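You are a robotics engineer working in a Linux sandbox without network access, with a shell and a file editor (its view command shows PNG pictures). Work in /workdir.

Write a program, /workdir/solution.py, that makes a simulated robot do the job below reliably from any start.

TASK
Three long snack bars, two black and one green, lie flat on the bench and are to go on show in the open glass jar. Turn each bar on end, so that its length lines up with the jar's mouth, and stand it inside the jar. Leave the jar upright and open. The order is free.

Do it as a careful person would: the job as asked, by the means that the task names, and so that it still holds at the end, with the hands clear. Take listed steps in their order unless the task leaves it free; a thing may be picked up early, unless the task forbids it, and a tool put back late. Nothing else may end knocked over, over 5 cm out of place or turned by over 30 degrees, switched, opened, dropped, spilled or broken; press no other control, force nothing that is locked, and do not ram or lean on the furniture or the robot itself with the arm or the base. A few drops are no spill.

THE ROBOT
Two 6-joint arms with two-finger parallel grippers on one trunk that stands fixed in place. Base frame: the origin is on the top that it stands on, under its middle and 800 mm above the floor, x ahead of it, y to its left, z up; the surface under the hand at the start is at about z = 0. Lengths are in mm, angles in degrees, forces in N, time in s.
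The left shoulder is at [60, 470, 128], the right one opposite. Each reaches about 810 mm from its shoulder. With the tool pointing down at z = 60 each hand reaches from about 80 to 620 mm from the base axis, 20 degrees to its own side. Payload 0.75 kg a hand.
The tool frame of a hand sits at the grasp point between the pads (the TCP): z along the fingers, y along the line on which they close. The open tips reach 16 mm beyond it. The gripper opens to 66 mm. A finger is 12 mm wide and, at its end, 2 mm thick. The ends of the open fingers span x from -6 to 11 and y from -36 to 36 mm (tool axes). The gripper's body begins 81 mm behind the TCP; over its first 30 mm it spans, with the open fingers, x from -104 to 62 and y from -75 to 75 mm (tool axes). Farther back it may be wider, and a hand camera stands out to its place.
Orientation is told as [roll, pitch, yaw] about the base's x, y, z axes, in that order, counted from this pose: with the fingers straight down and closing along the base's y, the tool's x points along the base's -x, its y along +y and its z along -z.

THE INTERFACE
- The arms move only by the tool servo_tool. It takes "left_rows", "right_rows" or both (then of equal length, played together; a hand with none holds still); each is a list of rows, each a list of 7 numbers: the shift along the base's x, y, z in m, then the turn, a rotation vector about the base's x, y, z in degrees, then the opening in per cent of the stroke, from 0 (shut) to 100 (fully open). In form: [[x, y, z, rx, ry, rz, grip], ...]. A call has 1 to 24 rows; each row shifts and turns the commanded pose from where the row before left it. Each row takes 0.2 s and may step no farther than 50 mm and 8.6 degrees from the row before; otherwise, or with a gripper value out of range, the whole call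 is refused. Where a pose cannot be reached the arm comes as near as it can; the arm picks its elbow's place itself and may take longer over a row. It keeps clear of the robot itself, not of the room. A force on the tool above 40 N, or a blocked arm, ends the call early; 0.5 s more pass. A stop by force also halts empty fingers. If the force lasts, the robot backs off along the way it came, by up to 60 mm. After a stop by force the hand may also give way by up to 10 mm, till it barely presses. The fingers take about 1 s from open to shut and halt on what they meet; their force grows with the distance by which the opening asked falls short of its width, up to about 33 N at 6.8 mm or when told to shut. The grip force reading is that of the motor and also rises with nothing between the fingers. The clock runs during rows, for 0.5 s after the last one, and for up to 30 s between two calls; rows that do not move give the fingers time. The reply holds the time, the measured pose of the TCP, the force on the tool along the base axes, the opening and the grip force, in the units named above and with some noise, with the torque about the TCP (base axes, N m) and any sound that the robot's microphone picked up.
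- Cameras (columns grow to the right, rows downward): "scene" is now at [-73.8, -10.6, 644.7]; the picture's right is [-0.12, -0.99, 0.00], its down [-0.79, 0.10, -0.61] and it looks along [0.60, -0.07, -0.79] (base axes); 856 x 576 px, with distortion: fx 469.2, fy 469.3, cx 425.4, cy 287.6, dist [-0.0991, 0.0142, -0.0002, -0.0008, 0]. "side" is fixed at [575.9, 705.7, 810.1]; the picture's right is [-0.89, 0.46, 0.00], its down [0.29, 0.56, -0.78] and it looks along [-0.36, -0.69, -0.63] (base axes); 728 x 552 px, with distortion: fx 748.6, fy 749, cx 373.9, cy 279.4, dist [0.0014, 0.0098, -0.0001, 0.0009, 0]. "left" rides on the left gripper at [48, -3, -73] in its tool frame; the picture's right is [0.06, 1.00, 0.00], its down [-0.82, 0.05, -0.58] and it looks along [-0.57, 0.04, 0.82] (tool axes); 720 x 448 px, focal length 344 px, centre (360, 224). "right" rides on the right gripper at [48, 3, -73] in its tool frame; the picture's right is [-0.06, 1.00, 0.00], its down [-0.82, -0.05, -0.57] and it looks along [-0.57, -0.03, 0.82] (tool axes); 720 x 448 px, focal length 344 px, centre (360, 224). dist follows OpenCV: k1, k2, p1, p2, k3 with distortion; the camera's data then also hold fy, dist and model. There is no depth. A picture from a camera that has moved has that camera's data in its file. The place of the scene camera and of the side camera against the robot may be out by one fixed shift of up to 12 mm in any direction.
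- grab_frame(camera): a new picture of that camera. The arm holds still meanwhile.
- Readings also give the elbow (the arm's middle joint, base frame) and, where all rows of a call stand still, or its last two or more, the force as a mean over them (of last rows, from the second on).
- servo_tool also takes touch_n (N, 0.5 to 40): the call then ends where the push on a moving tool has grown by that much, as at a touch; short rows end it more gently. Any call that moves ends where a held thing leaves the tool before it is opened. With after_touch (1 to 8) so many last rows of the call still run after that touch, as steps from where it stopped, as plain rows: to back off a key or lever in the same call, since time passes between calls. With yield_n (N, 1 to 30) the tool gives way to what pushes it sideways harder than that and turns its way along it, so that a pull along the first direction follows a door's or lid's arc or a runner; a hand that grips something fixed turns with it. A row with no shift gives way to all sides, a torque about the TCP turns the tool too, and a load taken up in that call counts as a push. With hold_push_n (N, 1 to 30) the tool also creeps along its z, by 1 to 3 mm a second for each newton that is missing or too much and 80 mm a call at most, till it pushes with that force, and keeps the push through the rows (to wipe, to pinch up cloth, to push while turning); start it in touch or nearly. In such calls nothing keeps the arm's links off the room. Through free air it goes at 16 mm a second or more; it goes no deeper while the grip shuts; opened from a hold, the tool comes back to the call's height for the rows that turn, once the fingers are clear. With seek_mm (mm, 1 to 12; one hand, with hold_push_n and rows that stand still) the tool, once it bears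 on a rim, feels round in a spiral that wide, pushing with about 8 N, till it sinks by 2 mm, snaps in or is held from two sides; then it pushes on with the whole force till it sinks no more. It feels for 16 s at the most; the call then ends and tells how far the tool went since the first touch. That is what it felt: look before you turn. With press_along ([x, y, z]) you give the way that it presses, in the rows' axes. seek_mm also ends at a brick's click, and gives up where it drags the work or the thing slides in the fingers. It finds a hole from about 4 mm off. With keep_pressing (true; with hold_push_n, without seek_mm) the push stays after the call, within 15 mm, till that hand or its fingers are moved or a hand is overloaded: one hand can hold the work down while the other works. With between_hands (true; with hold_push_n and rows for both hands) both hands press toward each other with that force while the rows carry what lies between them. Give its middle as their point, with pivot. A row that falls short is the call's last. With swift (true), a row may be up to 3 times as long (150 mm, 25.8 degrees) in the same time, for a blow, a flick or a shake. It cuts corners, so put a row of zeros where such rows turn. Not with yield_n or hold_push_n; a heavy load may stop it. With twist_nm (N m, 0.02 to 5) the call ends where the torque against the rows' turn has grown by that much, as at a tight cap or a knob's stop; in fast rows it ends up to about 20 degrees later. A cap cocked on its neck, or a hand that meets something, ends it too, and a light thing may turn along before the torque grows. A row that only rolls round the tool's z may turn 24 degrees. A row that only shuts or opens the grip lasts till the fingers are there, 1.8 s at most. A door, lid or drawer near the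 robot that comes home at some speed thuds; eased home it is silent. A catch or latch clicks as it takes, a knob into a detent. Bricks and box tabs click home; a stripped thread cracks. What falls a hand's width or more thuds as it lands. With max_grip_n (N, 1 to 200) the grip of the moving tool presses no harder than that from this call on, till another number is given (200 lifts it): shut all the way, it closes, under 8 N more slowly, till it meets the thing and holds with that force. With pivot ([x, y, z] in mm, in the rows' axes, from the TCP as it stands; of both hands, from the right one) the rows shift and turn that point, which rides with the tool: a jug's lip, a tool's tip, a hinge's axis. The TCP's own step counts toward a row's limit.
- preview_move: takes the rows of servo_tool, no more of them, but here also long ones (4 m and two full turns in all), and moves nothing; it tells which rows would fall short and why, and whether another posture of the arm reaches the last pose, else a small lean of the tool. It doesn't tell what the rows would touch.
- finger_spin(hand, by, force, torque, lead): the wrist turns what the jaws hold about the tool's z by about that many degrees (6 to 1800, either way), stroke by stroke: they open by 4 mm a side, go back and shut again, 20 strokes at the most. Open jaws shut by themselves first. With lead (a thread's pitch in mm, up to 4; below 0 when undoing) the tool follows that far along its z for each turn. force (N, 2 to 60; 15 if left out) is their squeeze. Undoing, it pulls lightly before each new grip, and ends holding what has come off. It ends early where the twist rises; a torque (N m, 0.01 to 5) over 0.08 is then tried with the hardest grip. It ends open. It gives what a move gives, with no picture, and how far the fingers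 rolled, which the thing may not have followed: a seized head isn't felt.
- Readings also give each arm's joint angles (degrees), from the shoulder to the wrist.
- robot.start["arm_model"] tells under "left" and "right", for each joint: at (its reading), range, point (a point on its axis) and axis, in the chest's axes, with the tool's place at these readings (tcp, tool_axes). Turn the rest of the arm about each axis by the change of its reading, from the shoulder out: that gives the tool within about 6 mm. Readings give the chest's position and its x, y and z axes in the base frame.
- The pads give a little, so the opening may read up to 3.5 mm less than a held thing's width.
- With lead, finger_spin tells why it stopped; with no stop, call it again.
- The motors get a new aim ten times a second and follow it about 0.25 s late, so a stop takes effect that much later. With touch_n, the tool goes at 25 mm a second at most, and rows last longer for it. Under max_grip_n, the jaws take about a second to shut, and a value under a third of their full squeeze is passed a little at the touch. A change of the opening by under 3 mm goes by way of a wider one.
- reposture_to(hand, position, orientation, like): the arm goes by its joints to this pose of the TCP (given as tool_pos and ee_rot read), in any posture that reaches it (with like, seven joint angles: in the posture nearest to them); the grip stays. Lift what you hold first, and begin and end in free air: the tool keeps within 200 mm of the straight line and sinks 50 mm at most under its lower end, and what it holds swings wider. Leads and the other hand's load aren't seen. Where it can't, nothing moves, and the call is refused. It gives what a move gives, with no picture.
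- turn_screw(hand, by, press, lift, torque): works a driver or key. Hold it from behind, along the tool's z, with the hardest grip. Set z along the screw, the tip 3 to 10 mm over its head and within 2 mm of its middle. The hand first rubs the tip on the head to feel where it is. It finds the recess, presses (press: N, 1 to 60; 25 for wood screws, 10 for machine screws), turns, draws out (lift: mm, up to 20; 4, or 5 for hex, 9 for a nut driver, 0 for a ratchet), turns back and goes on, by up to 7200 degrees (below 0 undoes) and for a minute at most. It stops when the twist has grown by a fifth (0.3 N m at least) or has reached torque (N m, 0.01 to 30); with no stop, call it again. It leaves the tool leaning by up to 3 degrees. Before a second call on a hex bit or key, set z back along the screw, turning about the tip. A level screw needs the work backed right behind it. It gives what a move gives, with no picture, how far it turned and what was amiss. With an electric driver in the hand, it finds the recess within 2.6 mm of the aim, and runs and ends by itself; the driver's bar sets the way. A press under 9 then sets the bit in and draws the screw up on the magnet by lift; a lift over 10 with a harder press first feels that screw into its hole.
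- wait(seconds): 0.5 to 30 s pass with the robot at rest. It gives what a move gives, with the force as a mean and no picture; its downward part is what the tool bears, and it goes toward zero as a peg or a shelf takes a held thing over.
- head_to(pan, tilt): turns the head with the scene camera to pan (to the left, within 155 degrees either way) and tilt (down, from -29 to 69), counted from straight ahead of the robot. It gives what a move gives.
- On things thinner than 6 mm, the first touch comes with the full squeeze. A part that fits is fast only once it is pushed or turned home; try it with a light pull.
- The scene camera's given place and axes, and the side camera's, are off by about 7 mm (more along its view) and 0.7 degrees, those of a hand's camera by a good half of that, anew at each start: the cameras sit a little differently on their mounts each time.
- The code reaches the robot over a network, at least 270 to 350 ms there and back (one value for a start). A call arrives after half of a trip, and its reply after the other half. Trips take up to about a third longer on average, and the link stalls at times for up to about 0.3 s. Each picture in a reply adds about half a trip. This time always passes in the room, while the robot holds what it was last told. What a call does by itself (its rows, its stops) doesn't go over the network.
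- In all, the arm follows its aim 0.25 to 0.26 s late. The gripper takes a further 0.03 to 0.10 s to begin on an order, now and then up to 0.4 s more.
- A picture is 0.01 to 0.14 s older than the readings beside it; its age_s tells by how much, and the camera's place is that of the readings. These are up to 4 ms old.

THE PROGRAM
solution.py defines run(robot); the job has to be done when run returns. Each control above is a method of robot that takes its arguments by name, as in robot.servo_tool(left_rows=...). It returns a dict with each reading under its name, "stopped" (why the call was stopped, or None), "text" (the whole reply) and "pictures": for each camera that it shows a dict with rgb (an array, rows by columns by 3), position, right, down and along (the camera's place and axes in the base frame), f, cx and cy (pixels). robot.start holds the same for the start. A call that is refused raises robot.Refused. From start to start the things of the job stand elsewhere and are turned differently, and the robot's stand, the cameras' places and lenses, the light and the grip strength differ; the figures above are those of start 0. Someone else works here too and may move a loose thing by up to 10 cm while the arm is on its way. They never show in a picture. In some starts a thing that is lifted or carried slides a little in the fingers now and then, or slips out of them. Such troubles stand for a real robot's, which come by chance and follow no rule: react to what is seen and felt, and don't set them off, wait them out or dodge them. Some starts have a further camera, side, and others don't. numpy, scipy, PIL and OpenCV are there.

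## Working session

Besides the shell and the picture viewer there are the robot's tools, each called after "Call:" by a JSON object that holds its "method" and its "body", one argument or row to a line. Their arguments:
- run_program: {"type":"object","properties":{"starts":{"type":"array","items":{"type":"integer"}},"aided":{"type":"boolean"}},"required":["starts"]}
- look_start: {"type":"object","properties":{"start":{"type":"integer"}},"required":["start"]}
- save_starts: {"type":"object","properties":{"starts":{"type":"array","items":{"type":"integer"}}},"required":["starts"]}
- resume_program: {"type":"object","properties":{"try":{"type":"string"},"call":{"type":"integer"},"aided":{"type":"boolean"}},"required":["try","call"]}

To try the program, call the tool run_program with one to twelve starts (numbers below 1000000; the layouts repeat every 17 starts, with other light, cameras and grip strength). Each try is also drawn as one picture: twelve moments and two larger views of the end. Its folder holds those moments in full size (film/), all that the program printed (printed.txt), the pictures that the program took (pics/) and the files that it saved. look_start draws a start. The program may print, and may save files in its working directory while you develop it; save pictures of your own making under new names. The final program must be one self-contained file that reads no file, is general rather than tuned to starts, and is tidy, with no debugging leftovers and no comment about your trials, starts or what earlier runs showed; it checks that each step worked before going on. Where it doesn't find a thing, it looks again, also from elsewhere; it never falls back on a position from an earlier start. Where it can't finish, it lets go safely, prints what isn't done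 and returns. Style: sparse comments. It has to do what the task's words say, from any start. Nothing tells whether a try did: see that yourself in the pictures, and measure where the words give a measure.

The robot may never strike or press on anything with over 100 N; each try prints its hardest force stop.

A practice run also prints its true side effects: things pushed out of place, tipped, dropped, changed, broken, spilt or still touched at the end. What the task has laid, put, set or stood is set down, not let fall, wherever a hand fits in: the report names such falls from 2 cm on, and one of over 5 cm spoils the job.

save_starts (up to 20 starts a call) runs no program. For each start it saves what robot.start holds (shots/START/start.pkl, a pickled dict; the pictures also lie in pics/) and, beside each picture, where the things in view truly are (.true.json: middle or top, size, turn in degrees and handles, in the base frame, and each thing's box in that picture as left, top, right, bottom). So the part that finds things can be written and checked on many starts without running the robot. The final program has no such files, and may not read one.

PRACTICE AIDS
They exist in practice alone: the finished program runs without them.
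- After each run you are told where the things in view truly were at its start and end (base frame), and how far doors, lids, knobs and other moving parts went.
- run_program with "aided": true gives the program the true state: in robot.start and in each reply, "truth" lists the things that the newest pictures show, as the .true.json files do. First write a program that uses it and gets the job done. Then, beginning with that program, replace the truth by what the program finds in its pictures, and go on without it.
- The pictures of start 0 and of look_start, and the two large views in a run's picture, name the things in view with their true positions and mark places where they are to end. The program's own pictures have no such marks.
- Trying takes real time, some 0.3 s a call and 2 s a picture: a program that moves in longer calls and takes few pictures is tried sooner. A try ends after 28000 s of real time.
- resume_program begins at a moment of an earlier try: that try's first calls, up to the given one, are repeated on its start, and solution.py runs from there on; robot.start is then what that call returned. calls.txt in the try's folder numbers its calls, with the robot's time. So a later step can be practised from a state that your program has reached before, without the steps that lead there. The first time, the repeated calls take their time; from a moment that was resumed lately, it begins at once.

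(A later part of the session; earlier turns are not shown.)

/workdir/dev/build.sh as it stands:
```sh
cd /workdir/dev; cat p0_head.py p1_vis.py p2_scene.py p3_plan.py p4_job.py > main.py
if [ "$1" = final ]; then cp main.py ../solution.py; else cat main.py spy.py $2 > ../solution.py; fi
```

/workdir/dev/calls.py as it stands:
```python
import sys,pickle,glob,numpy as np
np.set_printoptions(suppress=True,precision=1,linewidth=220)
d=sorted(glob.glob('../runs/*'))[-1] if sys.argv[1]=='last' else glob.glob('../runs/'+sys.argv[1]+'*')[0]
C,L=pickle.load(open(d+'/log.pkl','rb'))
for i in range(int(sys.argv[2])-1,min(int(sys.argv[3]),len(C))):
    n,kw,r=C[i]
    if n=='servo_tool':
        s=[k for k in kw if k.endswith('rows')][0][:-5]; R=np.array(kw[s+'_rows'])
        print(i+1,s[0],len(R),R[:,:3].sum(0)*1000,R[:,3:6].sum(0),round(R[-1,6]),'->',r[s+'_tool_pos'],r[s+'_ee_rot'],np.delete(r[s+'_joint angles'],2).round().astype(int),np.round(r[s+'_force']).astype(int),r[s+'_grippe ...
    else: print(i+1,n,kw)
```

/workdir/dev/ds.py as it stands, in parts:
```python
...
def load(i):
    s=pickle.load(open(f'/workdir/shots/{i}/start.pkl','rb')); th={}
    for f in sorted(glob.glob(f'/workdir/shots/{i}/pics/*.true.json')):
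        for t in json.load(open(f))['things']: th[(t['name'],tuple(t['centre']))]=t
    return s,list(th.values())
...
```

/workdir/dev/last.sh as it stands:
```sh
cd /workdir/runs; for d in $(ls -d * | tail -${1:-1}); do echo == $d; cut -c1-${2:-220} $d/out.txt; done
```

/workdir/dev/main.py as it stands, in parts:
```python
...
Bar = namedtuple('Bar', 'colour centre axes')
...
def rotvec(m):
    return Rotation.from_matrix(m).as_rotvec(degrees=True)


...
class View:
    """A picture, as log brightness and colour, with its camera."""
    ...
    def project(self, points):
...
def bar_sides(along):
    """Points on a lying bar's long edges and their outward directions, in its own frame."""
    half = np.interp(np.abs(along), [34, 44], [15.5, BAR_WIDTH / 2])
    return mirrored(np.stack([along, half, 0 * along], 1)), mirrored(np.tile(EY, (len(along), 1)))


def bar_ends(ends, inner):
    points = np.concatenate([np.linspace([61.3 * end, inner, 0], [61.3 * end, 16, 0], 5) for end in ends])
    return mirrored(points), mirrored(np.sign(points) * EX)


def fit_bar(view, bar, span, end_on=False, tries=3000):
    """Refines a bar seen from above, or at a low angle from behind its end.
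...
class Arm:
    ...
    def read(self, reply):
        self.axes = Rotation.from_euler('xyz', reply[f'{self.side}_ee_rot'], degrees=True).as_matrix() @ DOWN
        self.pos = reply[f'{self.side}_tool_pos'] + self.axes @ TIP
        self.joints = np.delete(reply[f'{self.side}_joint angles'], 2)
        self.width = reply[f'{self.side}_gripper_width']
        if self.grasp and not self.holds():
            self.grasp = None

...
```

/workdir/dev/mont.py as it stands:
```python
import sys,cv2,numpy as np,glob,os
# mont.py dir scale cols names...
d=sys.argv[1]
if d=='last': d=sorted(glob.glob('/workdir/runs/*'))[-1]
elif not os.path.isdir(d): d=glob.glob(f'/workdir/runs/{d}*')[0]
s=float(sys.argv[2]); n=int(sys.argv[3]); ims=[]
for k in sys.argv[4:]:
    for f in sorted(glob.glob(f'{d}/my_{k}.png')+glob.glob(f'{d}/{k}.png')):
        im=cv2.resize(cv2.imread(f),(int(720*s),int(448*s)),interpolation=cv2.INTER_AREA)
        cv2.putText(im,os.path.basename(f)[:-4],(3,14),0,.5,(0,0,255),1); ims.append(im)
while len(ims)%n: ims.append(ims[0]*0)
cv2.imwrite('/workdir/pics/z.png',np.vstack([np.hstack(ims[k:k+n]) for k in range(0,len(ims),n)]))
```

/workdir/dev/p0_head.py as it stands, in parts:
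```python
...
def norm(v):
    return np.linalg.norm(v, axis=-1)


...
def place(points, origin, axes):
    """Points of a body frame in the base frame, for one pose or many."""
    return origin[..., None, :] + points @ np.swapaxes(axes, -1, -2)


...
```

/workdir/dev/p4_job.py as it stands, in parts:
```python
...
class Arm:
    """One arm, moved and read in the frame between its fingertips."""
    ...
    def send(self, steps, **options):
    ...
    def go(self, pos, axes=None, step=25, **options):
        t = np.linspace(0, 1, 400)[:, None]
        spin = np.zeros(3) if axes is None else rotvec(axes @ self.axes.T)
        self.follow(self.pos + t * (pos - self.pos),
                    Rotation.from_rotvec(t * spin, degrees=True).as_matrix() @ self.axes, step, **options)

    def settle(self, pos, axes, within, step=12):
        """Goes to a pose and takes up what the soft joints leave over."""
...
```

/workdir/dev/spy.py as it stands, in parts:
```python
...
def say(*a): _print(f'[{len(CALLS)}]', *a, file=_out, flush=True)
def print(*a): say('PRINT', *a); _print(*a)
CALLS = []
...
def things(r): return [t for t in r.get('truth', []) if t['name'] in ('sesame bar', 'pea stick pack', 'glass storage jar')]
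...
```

View /workdir/pics/z.png

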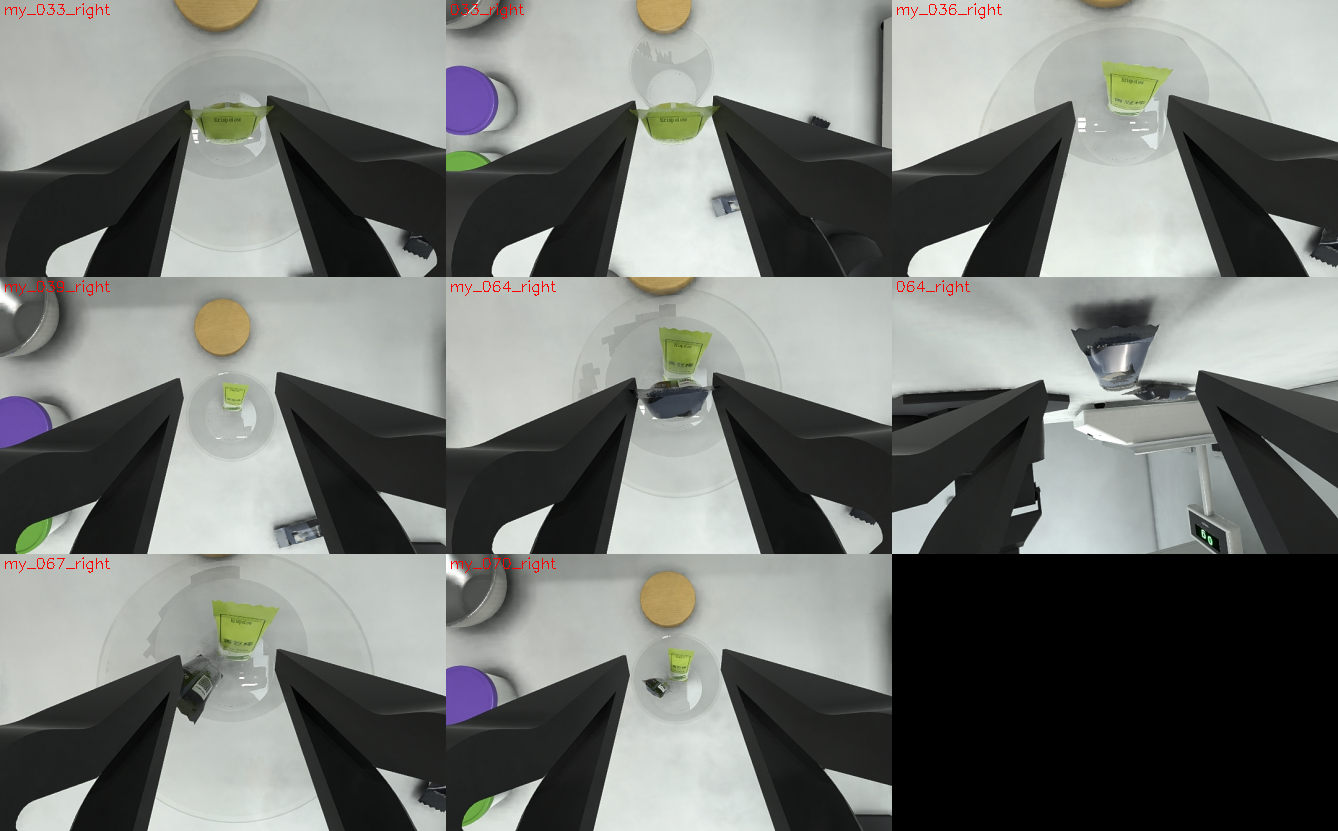

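```bash
cd /workdir/dev && sed -i "s#glob.glob(f'/workdir/runs/{d}\*')\[0\]#sorted(glob.glob(f'/workdir/runs/{d}*'))[0]#" mont.py && sed -i "s#else glob.glob('../runs/'+sys.argv\[1\]+'\*')\[0\]#else sorted(glob.glob('../runs/'+sys.argv[1]+'*'))[0]#" calls.py && python3 mont.py 015_start1 0.8 2 084_scene 088_left 097_scene 102_left; python3 calls.py 015_start1 89 93 | cut -c1-170; python3 calls.py 015_start1 103 109 | cut -c1-170
```

```text
89 l 6 [ 32.4 -39.1 -46.4] [-0.1  0.2  1.3] 100 -> [233.1, 226.4, 56.6] [16.8, 25.2, -43.1] [ 60  17 107  -9  85  17] [-6 10  1] 65.9   
90 l 1 [ 2.  -4.7  3.4] [-1.  -0.6 -0. ] 100 -> [235.8, 221.7, 58.3] [16.6, 24.3, -43.0] [ 60  17 106  -9  85  17] [-5  8  0] 65.9   
91 l 5 [  6.8   6.3 -35. ] [-0.2 -0.1 -0.2] 100 -> [243.6, 222.6, 27.0] [16.1, 23.2, -43.4] [ 60  20 108 -10  78  17] [ 2 -4  5] 65.9   
92 l 1 [-1.   5.4 -3.7] [0.9 0.4 0. ] 100 -> [242.3, 227.4, 23.5] [16.4, 23.7, -43.3] [ 59  20 109 -10  78  17] [ 2 -4  5] 65.9   
93 l 1 [0. 0. 0.] [0. 0. 0.] 0 -> [242.6, 228.9, 22.3] [16.4, 24.0, -43.2] [ 59  20 109 -10  78  17] [-2  4  3] 0.0  {'max_grip_n': 18} 
103 l 1 [0. 0. 0.] [0. 0. 0.] 79 -> [277.5, 234.6, 65.0] [-17.4, -31.0, 160.1] [  48   24   96   -2   95 -156] [ 2 -1  5] 52.0  {'max_grip_n': 18} 
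104 l 3 [-30.5   7.   -4.3] [ 0.  -0.2  0.3] 79 -> [247.2, 242.7, 52.3] [-18.6, -32.3, 160.8] [  51   22  103    0   92 -154] [ 11 -13  -2] 52.0   
105 l 1 [-0.2 -1.1  8.4] [-1.4 -1.1  0.2] 79 -> [246.9, 241.3, 60.2] [-17.5, -30.6, 160.2] [  51   20  103    0   91 -154] [ 11 -12  -2] 52.0   
106 l 5 [  4.9   9.  -36.2] [0.1 0.2 0.2] 79 -> [250.3, 247.9, 34.0] [-16.6, -29.3, 159.9] [  50   22  106   -1   85 -154] [ 2 -4  5] 52.0   
107 l 2 [  1.5   2.4 -10. ] [1.3 1.1 0.1] 79 -> [250.3, 252.0, 22.5] [-17.5, -31.0, 160.4] [  50   24  106   -1   85 -155] [-6  7  3] 52.0   
108 l 1 [ 1.5 -1.7  1.5] [-0.  -0.2  0. ] 79 -> [251.1, 251.3, 22.8] [-17.6, -31.2, 160.4] [  50   24  106   -1   85 -155] [-10  10   1] 52.0   
109 l 1 [0. 0. 0.] [0. 0. 0.] 0 -> [252.3, 251.3, 23.3] [-17.8, -31.1, 160.6] [  49   24  106   -1   86 -155] [-3  3  2] 0.0  {'max_grip_n': 18} 
```

View /workdir/pics/z.png

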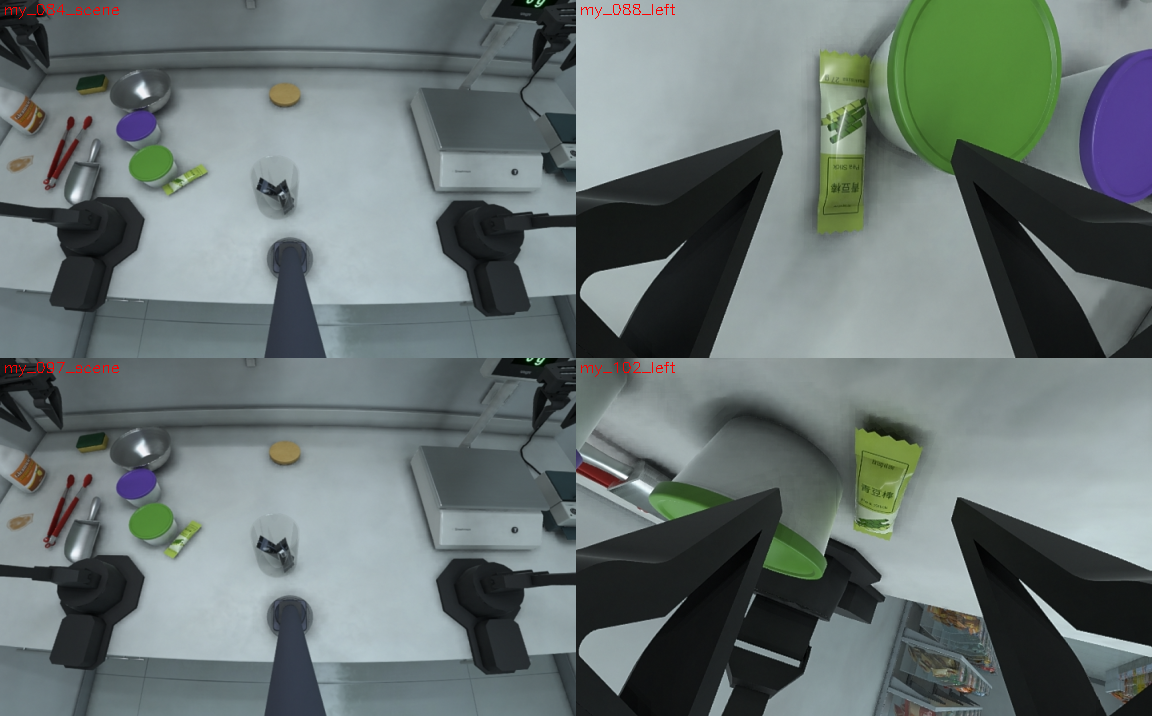

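```bash
cd /workdir/dev && cat > logs.py <<'EOF'
import pickle,glob,os,sys,time
exec(open('main.py').read())
np.set_printoptions(suppress=True,precision=0,linewidth=200)
def cases(kind,pat='0[1-9][0-9]_*'):
    for d in sorted(glob.glob('/workdir/runs/'+pat)):
        if not os.path.exists(d+'/log.pkl'): continue
        C,L=pickle.load(open(d+'/log.pkl','rb'))
        for e in L:
            if e[0]!=kind: continue
            (cam,p),=C[e[1]-1][2]['pictures'].items()
            p=dict(p,rgb=cv2.imread(f'{d}/my_{e[1]:03d}_{cam}.png')[:,:,::-1])
            yield os.path.basename(d),e,p,C
EOF
cat > t_bar.py <<'EOF'
from logs import *
seen=set()
for name,e,p,C in cases('bar','015*'):
    _,n,pos,axes,g,b,q,end_on=e; g=Bar(*g); b=Bar(*b)
    first=C[n-2][0]=='servo_tool' and not any(c[0]=='grab_frame' and 'scene' not in c[2]['pictures'] for c in C[n-5:n-1])
    if not first: continue
    key=(name,tuple((g.centre/15).round()),end_on)
    if key in seen: continue
    seen.add(key)
    v=View(p,pos,axes); t=time.time()
    span=[32,36,26,10,9,13] if end_on else [32,32,18,6,6,13]
    b2,q2=fit_bar(v,g,span,end_on,30000)
    far=g._replace(centre=g.centre+g.axes@(0,75,0)); q3=fit_bar(v,far,span,end_on,30000)[1]
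    far=g._replace(centre=g.centre+g.axes@(65,0,0)); q4=fit_bar(v,far,span,end_on,30000)[1]
    print(name[4:],n,g.colour[0],int(end_on),'%.2f %.2f'%(q,q2),(b2.centre-g.centre)@g.axes,'d',(b2.centre-b.centre)@g.axes,rotvec(b.axes.T@b2.axes),'false %.2f %.2f'%(q3,q4),round((time.time()-t)/3,1))
EOF
python3 t_bar.py
```

```text
start0 7 b 1 0.75 0.75 [ -2. -26. -12.] d [ 0. -0. -0.] [ 0. -0. -0.] false 0.58 0.56 1.5
start0 21 b 0 0.87 0.87 [-8. -6. -1.] d [-0. -0.  0.] [ 1.  1. -0.] false 0.17 0.38 1.2
start0 37 b 1 0.91 0.91 [ -5. -14.  14.] d [-0. -0.  0.] [-0. -0. -0.] false 0.60 0.67 1.5
start0 71 b 0 0.87 0.87 [-1.  5. -4.] d [-0. -0.  0.] [-0.  0. -0.] false 0.19 0.40 1.1
start0 91 b 1 1.03 1.03 [  3. -21. -11.] d [ 0. -0. -0.] [-0. -0.  0.] false 0.57 0.88 1.2
start0 105 b 0 0.87 0.87 [ 4. -4.  0.] d [0. 0. 0.] [-0. -0. -0.] false 0.18 0.43 0.9
start0 121 b 1 1.00 1.00 [  1. -23. -12.] d [-0.  0. -0.] [-0.  0. -0.] false 0.39 0.79 1.5
start0 136 b 0 0.77 0.83 [ 2. -4.  1.] d [-9.  1.  4.] [-2. -7. -1.] false 0.19 0.43 1.3
start0 153 b 1 1.00 1.00 [  4. -22. -12.] d [ 0.  0. -0.] [-0. -0.  0.] false 0.34 0.78 1.4
start0 167 b 0 0.92 0.92 [ 4.  3. -5.] d [0. 0. 0.] [0. 0. 0.] false 0.17 0.41 1.3
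start0 184 b 1 1.00 1.00 [  3. -23. -12.] d [ 0.  0. -0.] [-0.  0. -0.] false 0.32 0.74 1.4
start1 8 b 1 0.99 0.99 [7. 9. 9.] d [ 0. -0. -0.] [-0.  0. -0.] false 0.33 0.84 1.5
start1 39 b 0 0.75 0.75 [-11.   8.  -3.] d [ 0.  0. -0.] [-0.  0.  0.] false 0.17 0.40 1.3
start1 58 b 1 0.83 0.83 [-1.  9.  4.] d [-0. -0.  0.] [ 0. -0. -0.] false 0.23 0.53 1.6
start1 88 g 0 0.80 0.80 [  3. -14.  -3.] d [ 0. -0.  0.] [-0.  0.  0.] false 0.13 0.38 1.4
start1 102 g 0 0.77 0.77 [ 0. 10. -3.] d [ 0.  0. -0.] [ 0. -0.  0.] false 0.06 0.55 1.3
start10 7 b 1 0.94 0.94 [ 4.  3. -3.] d [ 0. -0. -0.] [-0.  0. -0.] false 0.34 0.78 1.6
start10 36 b 0 0.89 0.89 [ 4. -2. -3.] d [-0.  0.  0.] [0. 0. 0.] false 0.19 0.39 1.3
start10 53 b 1 0.73 0.73 [ 0. -1. -1.] d [ 0. -0. -0.] [ 0. -0. -0.] false 0.36 0.56 1.7
start10 83 g 0 0.71 0.71 [ 2. -2. -3.] d [-0.  0.  0.] [-0.  0. -0.] false 0.02 0.35 1.2
start10 99 g 1 0.68 0.68 [ 1. -2.  0.] d [ 1. -0.  0.] [ 1. -1.  0.] false 0.06 0.42 1.6
start12 7 g 1 0.97 0.97 [-2. -5. -8.] d [ 0. -0. -0.] [ 0.  0. -0.] false 0.02 0.65 1.6
start12 39 b 1 0.77 0.77 [ 2. -2. -3.] d [ 0. -0. -0.] [0. 0. 0.] false 0.43 0.60 1.6
start12 50 b 0 0.75 0.75 [-4. -2. -1.] d [-0. -0.  0.] [1. 0. 0.] false 0.19 0.42 1.3
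start12 66 b 1 1.03 1.03 [ 3. -4. -3.] d [ 0.  0. -0.] [ 0. -0.  0.] false 0.51 0.83 1.9
start12 96 b 0 0.79 0.79 [-1. -3. -1.] d [ 0. -0. -0.] [-0. -0. -0.] false 0.20 0.37 1.5
start12 112 b 1 0.92 0.92 [-5. -3.  0.] d [-0.  0.  0.] [ 0. -0.  0.] false 0.44 0.62 1.6
start13 6 g 1 1.02 1.02 [-8. 14. -3.] d [ 0. -0.  0.] [ 0. -0. -0.] false 0.33 0.65 1.8
start13 39 b 0 0.63 0.63 [-1. -2.  1.] d [-0.  0.  1.] [ 1.  1. -0.] false 0.19 0.34 1.6
start13 57 b 1 1.06 1.06 [-12.  14.  -4.] d [-0. -0.  0.] [ 0. -0. -0.] false 0.64 0.84 1.8
start13 92 b 0 0.89 0.89 [ 4. -4.  1.] d [ 1.  0. -3.] [-1.  3. -0.] false 0.25 0.38 1.2
start13 109 b 1 0.24 0.44 [ 17. -44.   9.] d [ 21. -15.   3.] [-12.   5.   2.] false 0.62 0.53 1.6
start13 116 b 1 0.86 0.86 [-13.  10.  -3.] d [-0.  0. -0.] [-0.  0. -0.] false 0.41 0.64 1.5
start5 7 g 1 0.40 0.59 [20. 30.  0.] d [13.  0.  0.] [-2. -4. -3.] false 0.25 0.49 1.4
start5 14 b 1 0.98 0.98 [10. 10.  2.] d [ 0.  0. -0.] [-0.  0.  0.] false 0.50 0.93 1.5
start5 47 b 0 0.73 0.73 [-14.  -7.  -4.] d [-0. -0.  0.] [0. 0. 0.] false 0.19 0.32 1.2
start5 63 b 1 0.81 0.81 [17.  9. 15.] d [-0. -0. -0.] [0. 0. 0.] false 0.23 0.61 1.5
start5 78 b 0 0.81 0.81 [-13.   6.  -1.] d [-0. -0. -0.] [ 0. -0. -0.] false 0.20 0.29 1.3
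start5 95 b 1 0.81 0.81 [19.  5. 15.] d [-0.  0.  0.] [-0.  0.  0.] false 0.56 0.64 1.5
start5 134 g 0 0.70 0.70 [ 1. -8.  1.] d [ 0. -0. -1.] [-1. -1.  0.] false 0.02 0.33 1.3
start5 153 g 1 0.64 0.64 [ 2. 11. -9.] d [0. 0. 0.] [-0. -0.  0.] false 0.17 0.52 1.7
```

```bash
cd /workdir/dev && cat > v_bar.py <<'EOF'
from logs import *
want=[a.split(':') for a in sys.argv[1:]]; ims=[]
for w,n in want:
  for name,e,p,C in cases('bar',w):
    if e[1]!=int(n): continue
    _,n,pos,axes,g,b,q,end_on=e; g=Bar(*g); b=Bar(*b); v=View(p,pos,axes)
    if os.environ.get('REFIT'): b,q=fit_bar(v,g,[45,45,30,10,9,13] if end_on else [45,45,18,6,6,13],end_on,60000)
    im=np.ascontiguousarray(p['rgb'][:,:,::-1]); pts=np.concatenate([bar_sides(np.linspace(-62,62,25))[0],bar_ends([-1,1],0)[0]])
    for bb,c in ((g,(255,0,0)),(b,(0,0,255))):
        for u in v.project(place(pts,bb.centre,bb.axes)): cv2.circle(im,tuple(u.round().astype(int).tolist()),1,c,-1)
    c=np.clip(v.project(b.centre).round().astype(int),(150,140),(570,308)); im=im[c[1]-140:c[1]+140,c[0]-150:c[0]+150].copy()
    cv2.putText(im,f'{name[4:]} {n} {q:.2f}',(3,14),0,.5,(0,0,255),1); ims.append(im)
while len(ims)%4: ims.append(ims[0]*0)
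cv2.imwrite('/workdir/pics/z.png',np.vstack([np.hstack(ims[k:k+4]) for k in range(0,len(ims),4)]))
EOF
REFIT=1 python3 v_bar.py 015_start5:7 015_start5:153 015_start5:156 015_start10:99 015_start13:39 015_start0:136 015_start5:63 015_start10:53
```

```text
(no output)
```

View /workdir/pics/z.png

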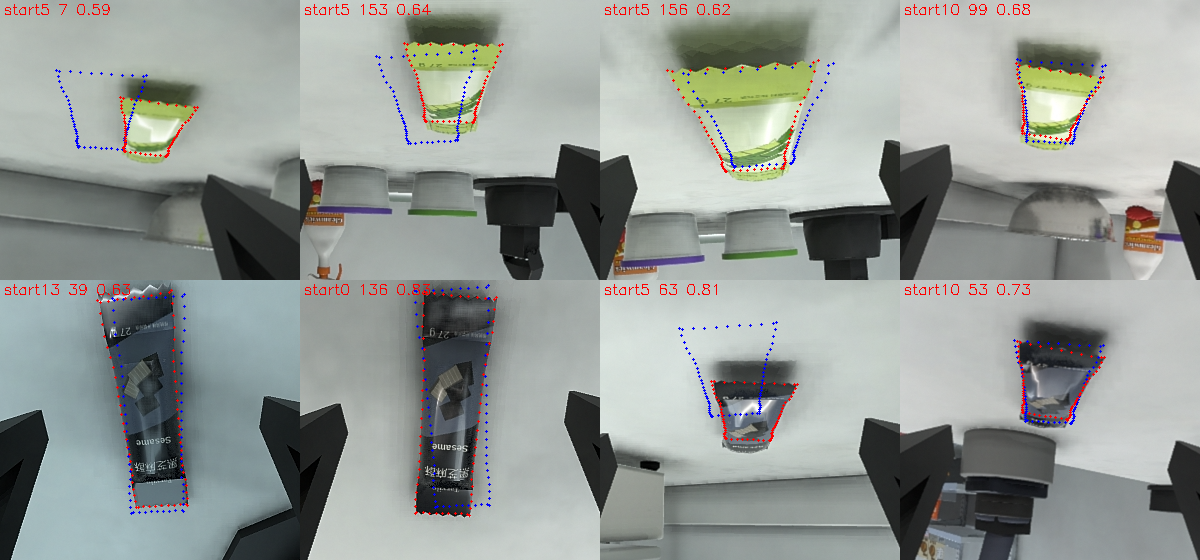

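```bash
cd /workdir/dev && cat > e_depth.py <<'EOF'

def _exp(robot):
    arm = Arm(robot, 'right'); arm.opening = 0
    def rep(tag):
        r = CALLS[-1][2]; T = things(r)
        say(tag, arm.pos, r['right_force'], arm.width, [(t['name'][:3], t['centre'], t['yaw'], t['tilt']) for t in T if t['centre'][2] > 25])
    arm.send([np.zeros(6)]); robot.grab_frame(camera='right'); rep('start')
    p0, a0 = arm.pos.copy(), arm.axes.copy()
    for dx in (5, -10, -23):
        arm.settle(p0 + (0, 0, 12), a0, 2); arm.settle(p0 + (dx, 0, 12), a0, 2); arm.settle(p0 + (dx, 0, 4), a0, 2)
        z0 = None
        for dz in range(0, 30, 3):
            try: arm.go(p0 + (dx, 0, -dz), a0, 3)
            except Trouble as t: say(t); break
            rep(f'{dx} {dz}')
            F = CALLS[-1][2]['right_force'][2]
            J = np.array([t['centre'] for t in things(CALLS[-1][2]) if t['name'].startswith('gl')][0])
            if z0 is None: z0 = J
            if norm(J - z0) > 2.5 or F > 22: break
        robot.grab_frame(camera='right')
        p0[:2] += (J - z0)[:2]
_run = _exp
EOF
sh build.sh x e_depth.py; sed -n 24,28p ../runs/015_start13/calls.txt
```

```text
24 56.0 s servo_tool
25 56.4 s grab_frame
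26 60.9 s servo_tool
27 62.1 s servo_tool
28 62.5 s grab_frame
```

Call:
{"method": "resume_program", "body": {
  "try": "015_start13",
  "call": 26,
  "aided": true
}}

```text
start 13: the program crashed; ended at 61 s after 2 calls; force stops 0; side effects: pea is still touched; picture: runs/016_start13/film.png
truly, at the start (base frame, mm): sesame bar middle [171.0, -284.0, 10.0], turned 113.0 degrees; glass storage jar middle [300.0, -205.0, 82.0], turned 91.0 degrees; pea stick pack middle [300.0, 10.0, 10.0], turned 116.0 degrees; sesame bar middle [487.0, -381.0, 10.0], turned -123.0 degrees; spray bottle trigger middle [403.0, 750.0, 225.0], turned to -0.0 degrees (shut 0.0, open 20.0); ink pad middle [606.0, 375.0, 438.0], turned -90.0 degrees; sweet scoop middle [300.0, 363.0, 21.0], turned 2.0 degrees; tongs middle [326.0, 590.0, 15.0], turned 0.0 degrees; shop scale middle [370.0, -630.0, 210.0], turned -90.0 degrees; purple tub lid middle [370.0, 228.0, 64.0], turned -90.0 degrees; green tub lid middle [230.0, 228.0, 64.0], turned -90.0 degrees; spray bottle middle [440.0, 750.0, 135.0], turned 0.0 degrees; tub with the purple lid middle [370.0, 228.0, 33.0], turned -90.0 degrees; tub with the green lid middle [230.0, 228.0, 33.0], turned -90.0 degrees; shop scale tare button middle [226.0, -690.0, 64.0], slid to -0.0 (shut 0.0, open 2.0); tub with the white lid middle [606.0, 220.0, 463.0], turned -90.0 degrees
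truly, at the end (base frame, mm): sesame bar middle [171.0, -284.0, 10.0], turned 113.0 degrees; glass storage jar middle [300.0, -205.0, 82.0], turned 91.0 degrees; pea stick pack middle [312.0, -206.0, 92.0], turned -95.0 degrees; sesame bar middle [487.0, -381.0, 10.0], turned -123.0 degrees; lid middle [550.0, -80.0, 13.0], turned -90.0 degrees; spray bottle trigger middle [403.0, 750.0, 225.0], turned to -0.0 degrees (shut 0.0, open 20.0); ink pad middle [606.0, 375.0, 438.0], turned -90.0 degrees; sweet scoop middle [300.0, 363.0, 21.0], turned 2.0 degrees; tongs middle [326.0, 590.0, 15.0], turned 0.0 degrees; purple tub lid middle [370.0, 228.0, 64.0], turned -90.0 degrees; green tub lid middle [230.0, 228.0, 64.0], turned -90.0 degrees; spray bottle middle [440.0, 750.0, 135.0], turned 0.0 degrees; tub with the purple lid middle [370.0, 228.0, 33.0], turned -90.0 degrees; tub with the green lid middle [230.0, 228.0, 33.0], turned -90.0 degrees; tub with the white lid middle [606.0, 220.0, 463.0], turned -90.0 degrees; white tub lid middle [606.0, 220.0, 494.0], turned -90.0 degrees
truly, parts that move: spray bottle trigger turns from 0 (shut) to 20 (open) degrees: -0 at the start, -0 to -0 on the way, -0 at the end; shop scale tare button slides from 0 (shut) to 2 (open) mm: -0 at the start, -0 to -0 on the way, -0 at the end
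Traceback (most recent call last):
  File "solution.py", line 1067, in run
    try: _run(Spy(robot))
         ~~~~^^^^^^^^^^^^
  File "solution.py", line 1078, in _exp
    arm.send([np.zeros(6)]); robot.grab_frame(camera='right'); rep('start')
                                                               ~~~^^^^^^^^^
  File "solution.py", line 1077, in rep
    say(tag, arm.pos, r['right_force'], arm.width, [(t['name'][:3], t['centre'], t['yaw'], t['tilt']) for t in T if t['centre'][2] > 25])
                      ~^^^^^^^^^^^^^^^
KeyError: 'right_force'
```

```bash
cd /workdir/dev && python3 - <<'EOF'
s=open('e_depth.py').read()
s=s.replace("r = CALLS[-1][2]; T = things(r)","r = CALLS[-1][2]; T = things(robot.grab_frame(camera='right'))")
s=s.replace("robot.grab_frame(camera='right'); rep('start')","rep('start')").replace("F = CALLS[-1][2]","F = CALLS[-2][2]").replace("        robot.grab_frame(camera='right')\n","")
open('e_depth.py','w').write(s)
EOF
sh build.sh x e_depth.py
```

```text
(no output)
```

Call:
{"method": "resume_program", "body": {
  "try": "015_start13",
  "call": 26,
  "aided": true
}}

```text
start 13: the program ran to its end; ended at 134 s after 75 calls; force stops 0; side effects: pea is still touched; jar is still touched; picture: runs/017_start13/film.png
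truly, at the start (base frame, mm): sesame bar middle [171.0, -284.0, 10.0], turned 113.0 degrees; glass storage jar middle [300.0, -205.0, 82.0], turned 91.0 degrees; pea stick pack middle [300.0, 10.0, 10.0], turned 116.0 degrees; sesame bar middle [487.0, -381.0, 10.0], turned -123.0 degrees; spray bottle trigger middle [403.0, 750.0, 225.0], turned to -0.0 degrees (shut 0.0, open 20.0); ink pad middle [606.0, 375.0, 438.0], turned -90.0 degrees; sweet scoop middle [300.0, 363.0, 21.0], turned 2.0 degrees; tongs middle [326.0, 590.0, 15.0], turned 0.0 degrees; shop scale middle [370.0, -630.0, 210.0], turned -90.0 degrees; purple tub lid middle [370.0, 228.0, 64.0], turned -90.0 degrees; green tub lid middle [230.0, 228.0, 64.0], turned -90.0 degrees; spray bottle middle [440.0, 750.0, 135.0], turned 0.0 degrees; tub with the purple lid middle [370.0, 228.0, 33.0], turned -90.0 degrees; tub with the green lid middle [230.0, 228.0, 33.0], turned -90.0 degrees; shop scale tare button middle [226.0, -690.0, 64.0], slid to -0.0 (shut 0.0, open 2.0); tub with the white lid middle [606.0, 220.0, 463.0], turned -90.0 degrees
truly, at the end (base frame, mm): sesame bar middle [171.0, -284.0, 10.0], turned 113.0 degrees; glass storage jar middle [297.0, -206.0, 82.0], turned 86.0 degrees; pea stick pack middle [293.0, -203.0, 88.0], turned -95.0 degrees; sesame bar middle [487.0, -381.0, 10.0], turned -123.0 degrees; lid middle [550.0, -80.0, 13.0], turned -90.0 degrees; ink pad middle [606.0, 375.0, 438.0], turned -90.0 degrees; sweet scoop middle [300.0, 363.0, 21.0], turned 2.0 degrees; tongs middle [326.0, 590.0, 15.0], turned 0.0 degrees; purple tub lid middle [370.0, 228.0, 64.0], turned -90.0 degrees; green tub lid middle [230.0, 228.0, 64.0], turned -90.0 degrees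; spray bottle middle [440.0, 750.0, 135.0], turned 0.0 degrees; tub with the purple lid middle [370.0, 228.0, 33.0], turned -90.0 degrees; tub with the green lid middle [230.0, 228.0, 33.0], turned -90.0 degrees; tub with the white lid middle [606.0, 220.0, 463.0], turned -90.0 degrees; white tub lid middle [606.0, 220.0, 494.0], turned -90.0 degrees; shop scale middle [370.0, -630.0, 210.0], turned -90.0 degrees
truly, parts that move: spray bottle trigger turns from 0 (shut) to 20 (open) degrees: -0 at the start, -0 to -0 on the way, -0 at the end; shop scale tare button slides from 0 (shut) to 2 (open) mm: -0 at the start, -0 to -0 on the way, -0 at the end
```

```bash
cd /workdir/dev && sh last.sh 1 170 | sed 's/\.0\b//g'
```

```text
== 017_start13
[2] start [ 322.2 -200.1  143.4] [-1, 1.9, 6.1] 33.3 [('gla', [300, -205, 82], 91, 0), ('pea', [313, -206, 92], -95, 81)]
[6]   settle [ 1.1 -0.2  1.7] [-0.1 -0.1 -0.1] [3.9, 5.7, -4]
[10]   settle [-0.4 -0.   2.1] [ 0.3 -0.2  0.1] [-5.2, -10.7, -4.6]
[14] 5 0 [ 327.4 -200.1  142.5] [0, 1.5, 6] 33.3 [('gla', [300, -205, 82], 91, 0), ('pea', [318, -207, 91], -95, 81)]
[16] 5 3 [ 327.2 -200.6  141.3] [0.7, 1.3, 7.2] 33.3 [('gla', [300, -205, 82], 91, 0), ('pea', [318, -207, 90], -96, 81)]
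[18] 5 6 [ 326.8 -200.9  138.6] [0, 0.4, 6.2] 33.3 [('gla', [300, -205, 82], 91, 0), ('pea', [317, -207, 87], -96, 81)]
[20] 5 9 [ 327.1 -200.3  134.7] [0.8, 0.3, 5.2] 33.3 [('gla', [300, -205, 82], 91, 0), ('pea', [318, -206, 83], -96, 81)]
[22] 5 12 [ 326.6 -198.7  131.8] [-1.4, 1.6, 6.2] 33.3 [('gla', [300, -205, 82], 91, 0), ('pea', [317, -205, 81], -95, 81)]
[24] 5 15 [ 327.4 -199.8  127.5] [-1.1, 1.5, 5.7] 33.3 [('gla', [300, -205, 82], 91, 0), ('pea', [318, -206, 76], -95, 81)]
[26] 5 18 [ 327.3 -200.2  125.1] [-0.4, 0.9, 6.9] 33.3 [('gla', [300, -205, 82], 91, 0), ('pea', [318, -206, 74], -95, 81)]
[28] 5 21 [ 327.4 -200.6  124.4] [-2, -2.5, 7.6] 33 [('gla', [300, -205, 82], 91, 0), ('pea', [318, -207, 73], -95, 81)]
[30] 5 24 [ 329.1 -198.9  122.8] [-1.2, 0, 12.2] 33 [('gla', [299, -204, 82], 89, 0), ('pea', [320, -205, 72], -96, 81)]
[32] 5 27 [ 330.3 -199.   121.9] [3.1, 4.7, 22.9] 33 [('gla', [299, -204, 82], 89, 0), ('pea', [322, -205, 71], -95, 82)]
[42] -10 0 [ 311.4 -199.1  141.2] [-1.8, -4, -0.3] 33.2 [('gla', [298, -206, 82], 87, 0), ('pea', [302, -205, 90], -96, 81)]
[44] -10 3 [ 311.3 -198.4  140.3] [1.8, 3.9, 5] 33.2 [('gla', [298, -206, 82], 87, 0), ('pea', [302, -205, 89], -95, 81)]
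[46] -10 6 [ 312.  -200.4  136.6] [2.1, 4.3, 5.2] 33.2 [('gla', [298, -206, 82], 87, 0), ('pea', [303, -207, 85], -96, 81)]
[48] -10 9 [ 311.7 -198.8  135. ] [2.2, 2.3, 5.5] 33.2 [('gla', [298, -206, 82], 87, 0), ('pea', [303, -205, 84], -95, 81)]
[50] -10 12 [ 311.4 -198.4  134.1] [1.3, 2.8, 6.7] 33.2 [('gla', [298, -206, 82], 87, 0), ('pea', [302, -204, 83], -95, 81)]
[52] -10 15 [ 312.1 -198.2  133. ] [-0.6, 0.8, 12] 33.2 [('gla', [298, -206, 82], 87, 0), ('pea', [303, -204, 82], -96, 81)]
[54] -10 18 [ 313.7 -198.   132.4] [-0.3, -2, 21] 32.9 [('gla', [298, -205, 82], 87, 0), ('pea', [305, -203, 81], -96, 82)]
[56] -10 21 [ 315.3 -197.1  131.7] [1.3, 1.1, 35] 32.9 [('gla', [298, -205, 82], 87, 0), ('pea', [308, -203, 81], -96, 83)]
[67] -23 0 [ 298.8 -197.4  142.4] [1, -0.5, 4.1] 33.1 [('gla', [297, -206, 82], 86, 0), ('pea', [290, -204, 91], -96, 81)]
[69] -23 3 [ 298.6 -197.5  141.3] [-0.4, 2.1, 8] 33.1 [('gla', [297, -206, 82], 86, 0), ('pea', [290, -204, 90], -96, 81)]
[71] -23 6 [ 299.5 -198.5  139.7] [2.4, 6.6, 15.5] 32.9 [('gla', [297, -206, 82], 86, 0), ('pea', [291, -205, 88], -95, 81)]
[73] -23 9 [ 300.  -198.6  139.6] [2.6, 1.1, 18.7] 33.3 [('gla', [297, -206, 82], 86, 0), ('pea', [292, -205, 88], -95, 82)]
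[75] -23 12 [ 300.5 -197.5  139.4] [-1.4, -5.5, 24.8] 32.8 [('gla', [297, -206, 82], 86, 0), ('pea', [293, -204, 88], -95, 82)]
[75] END real 110 sim [133.1]
```

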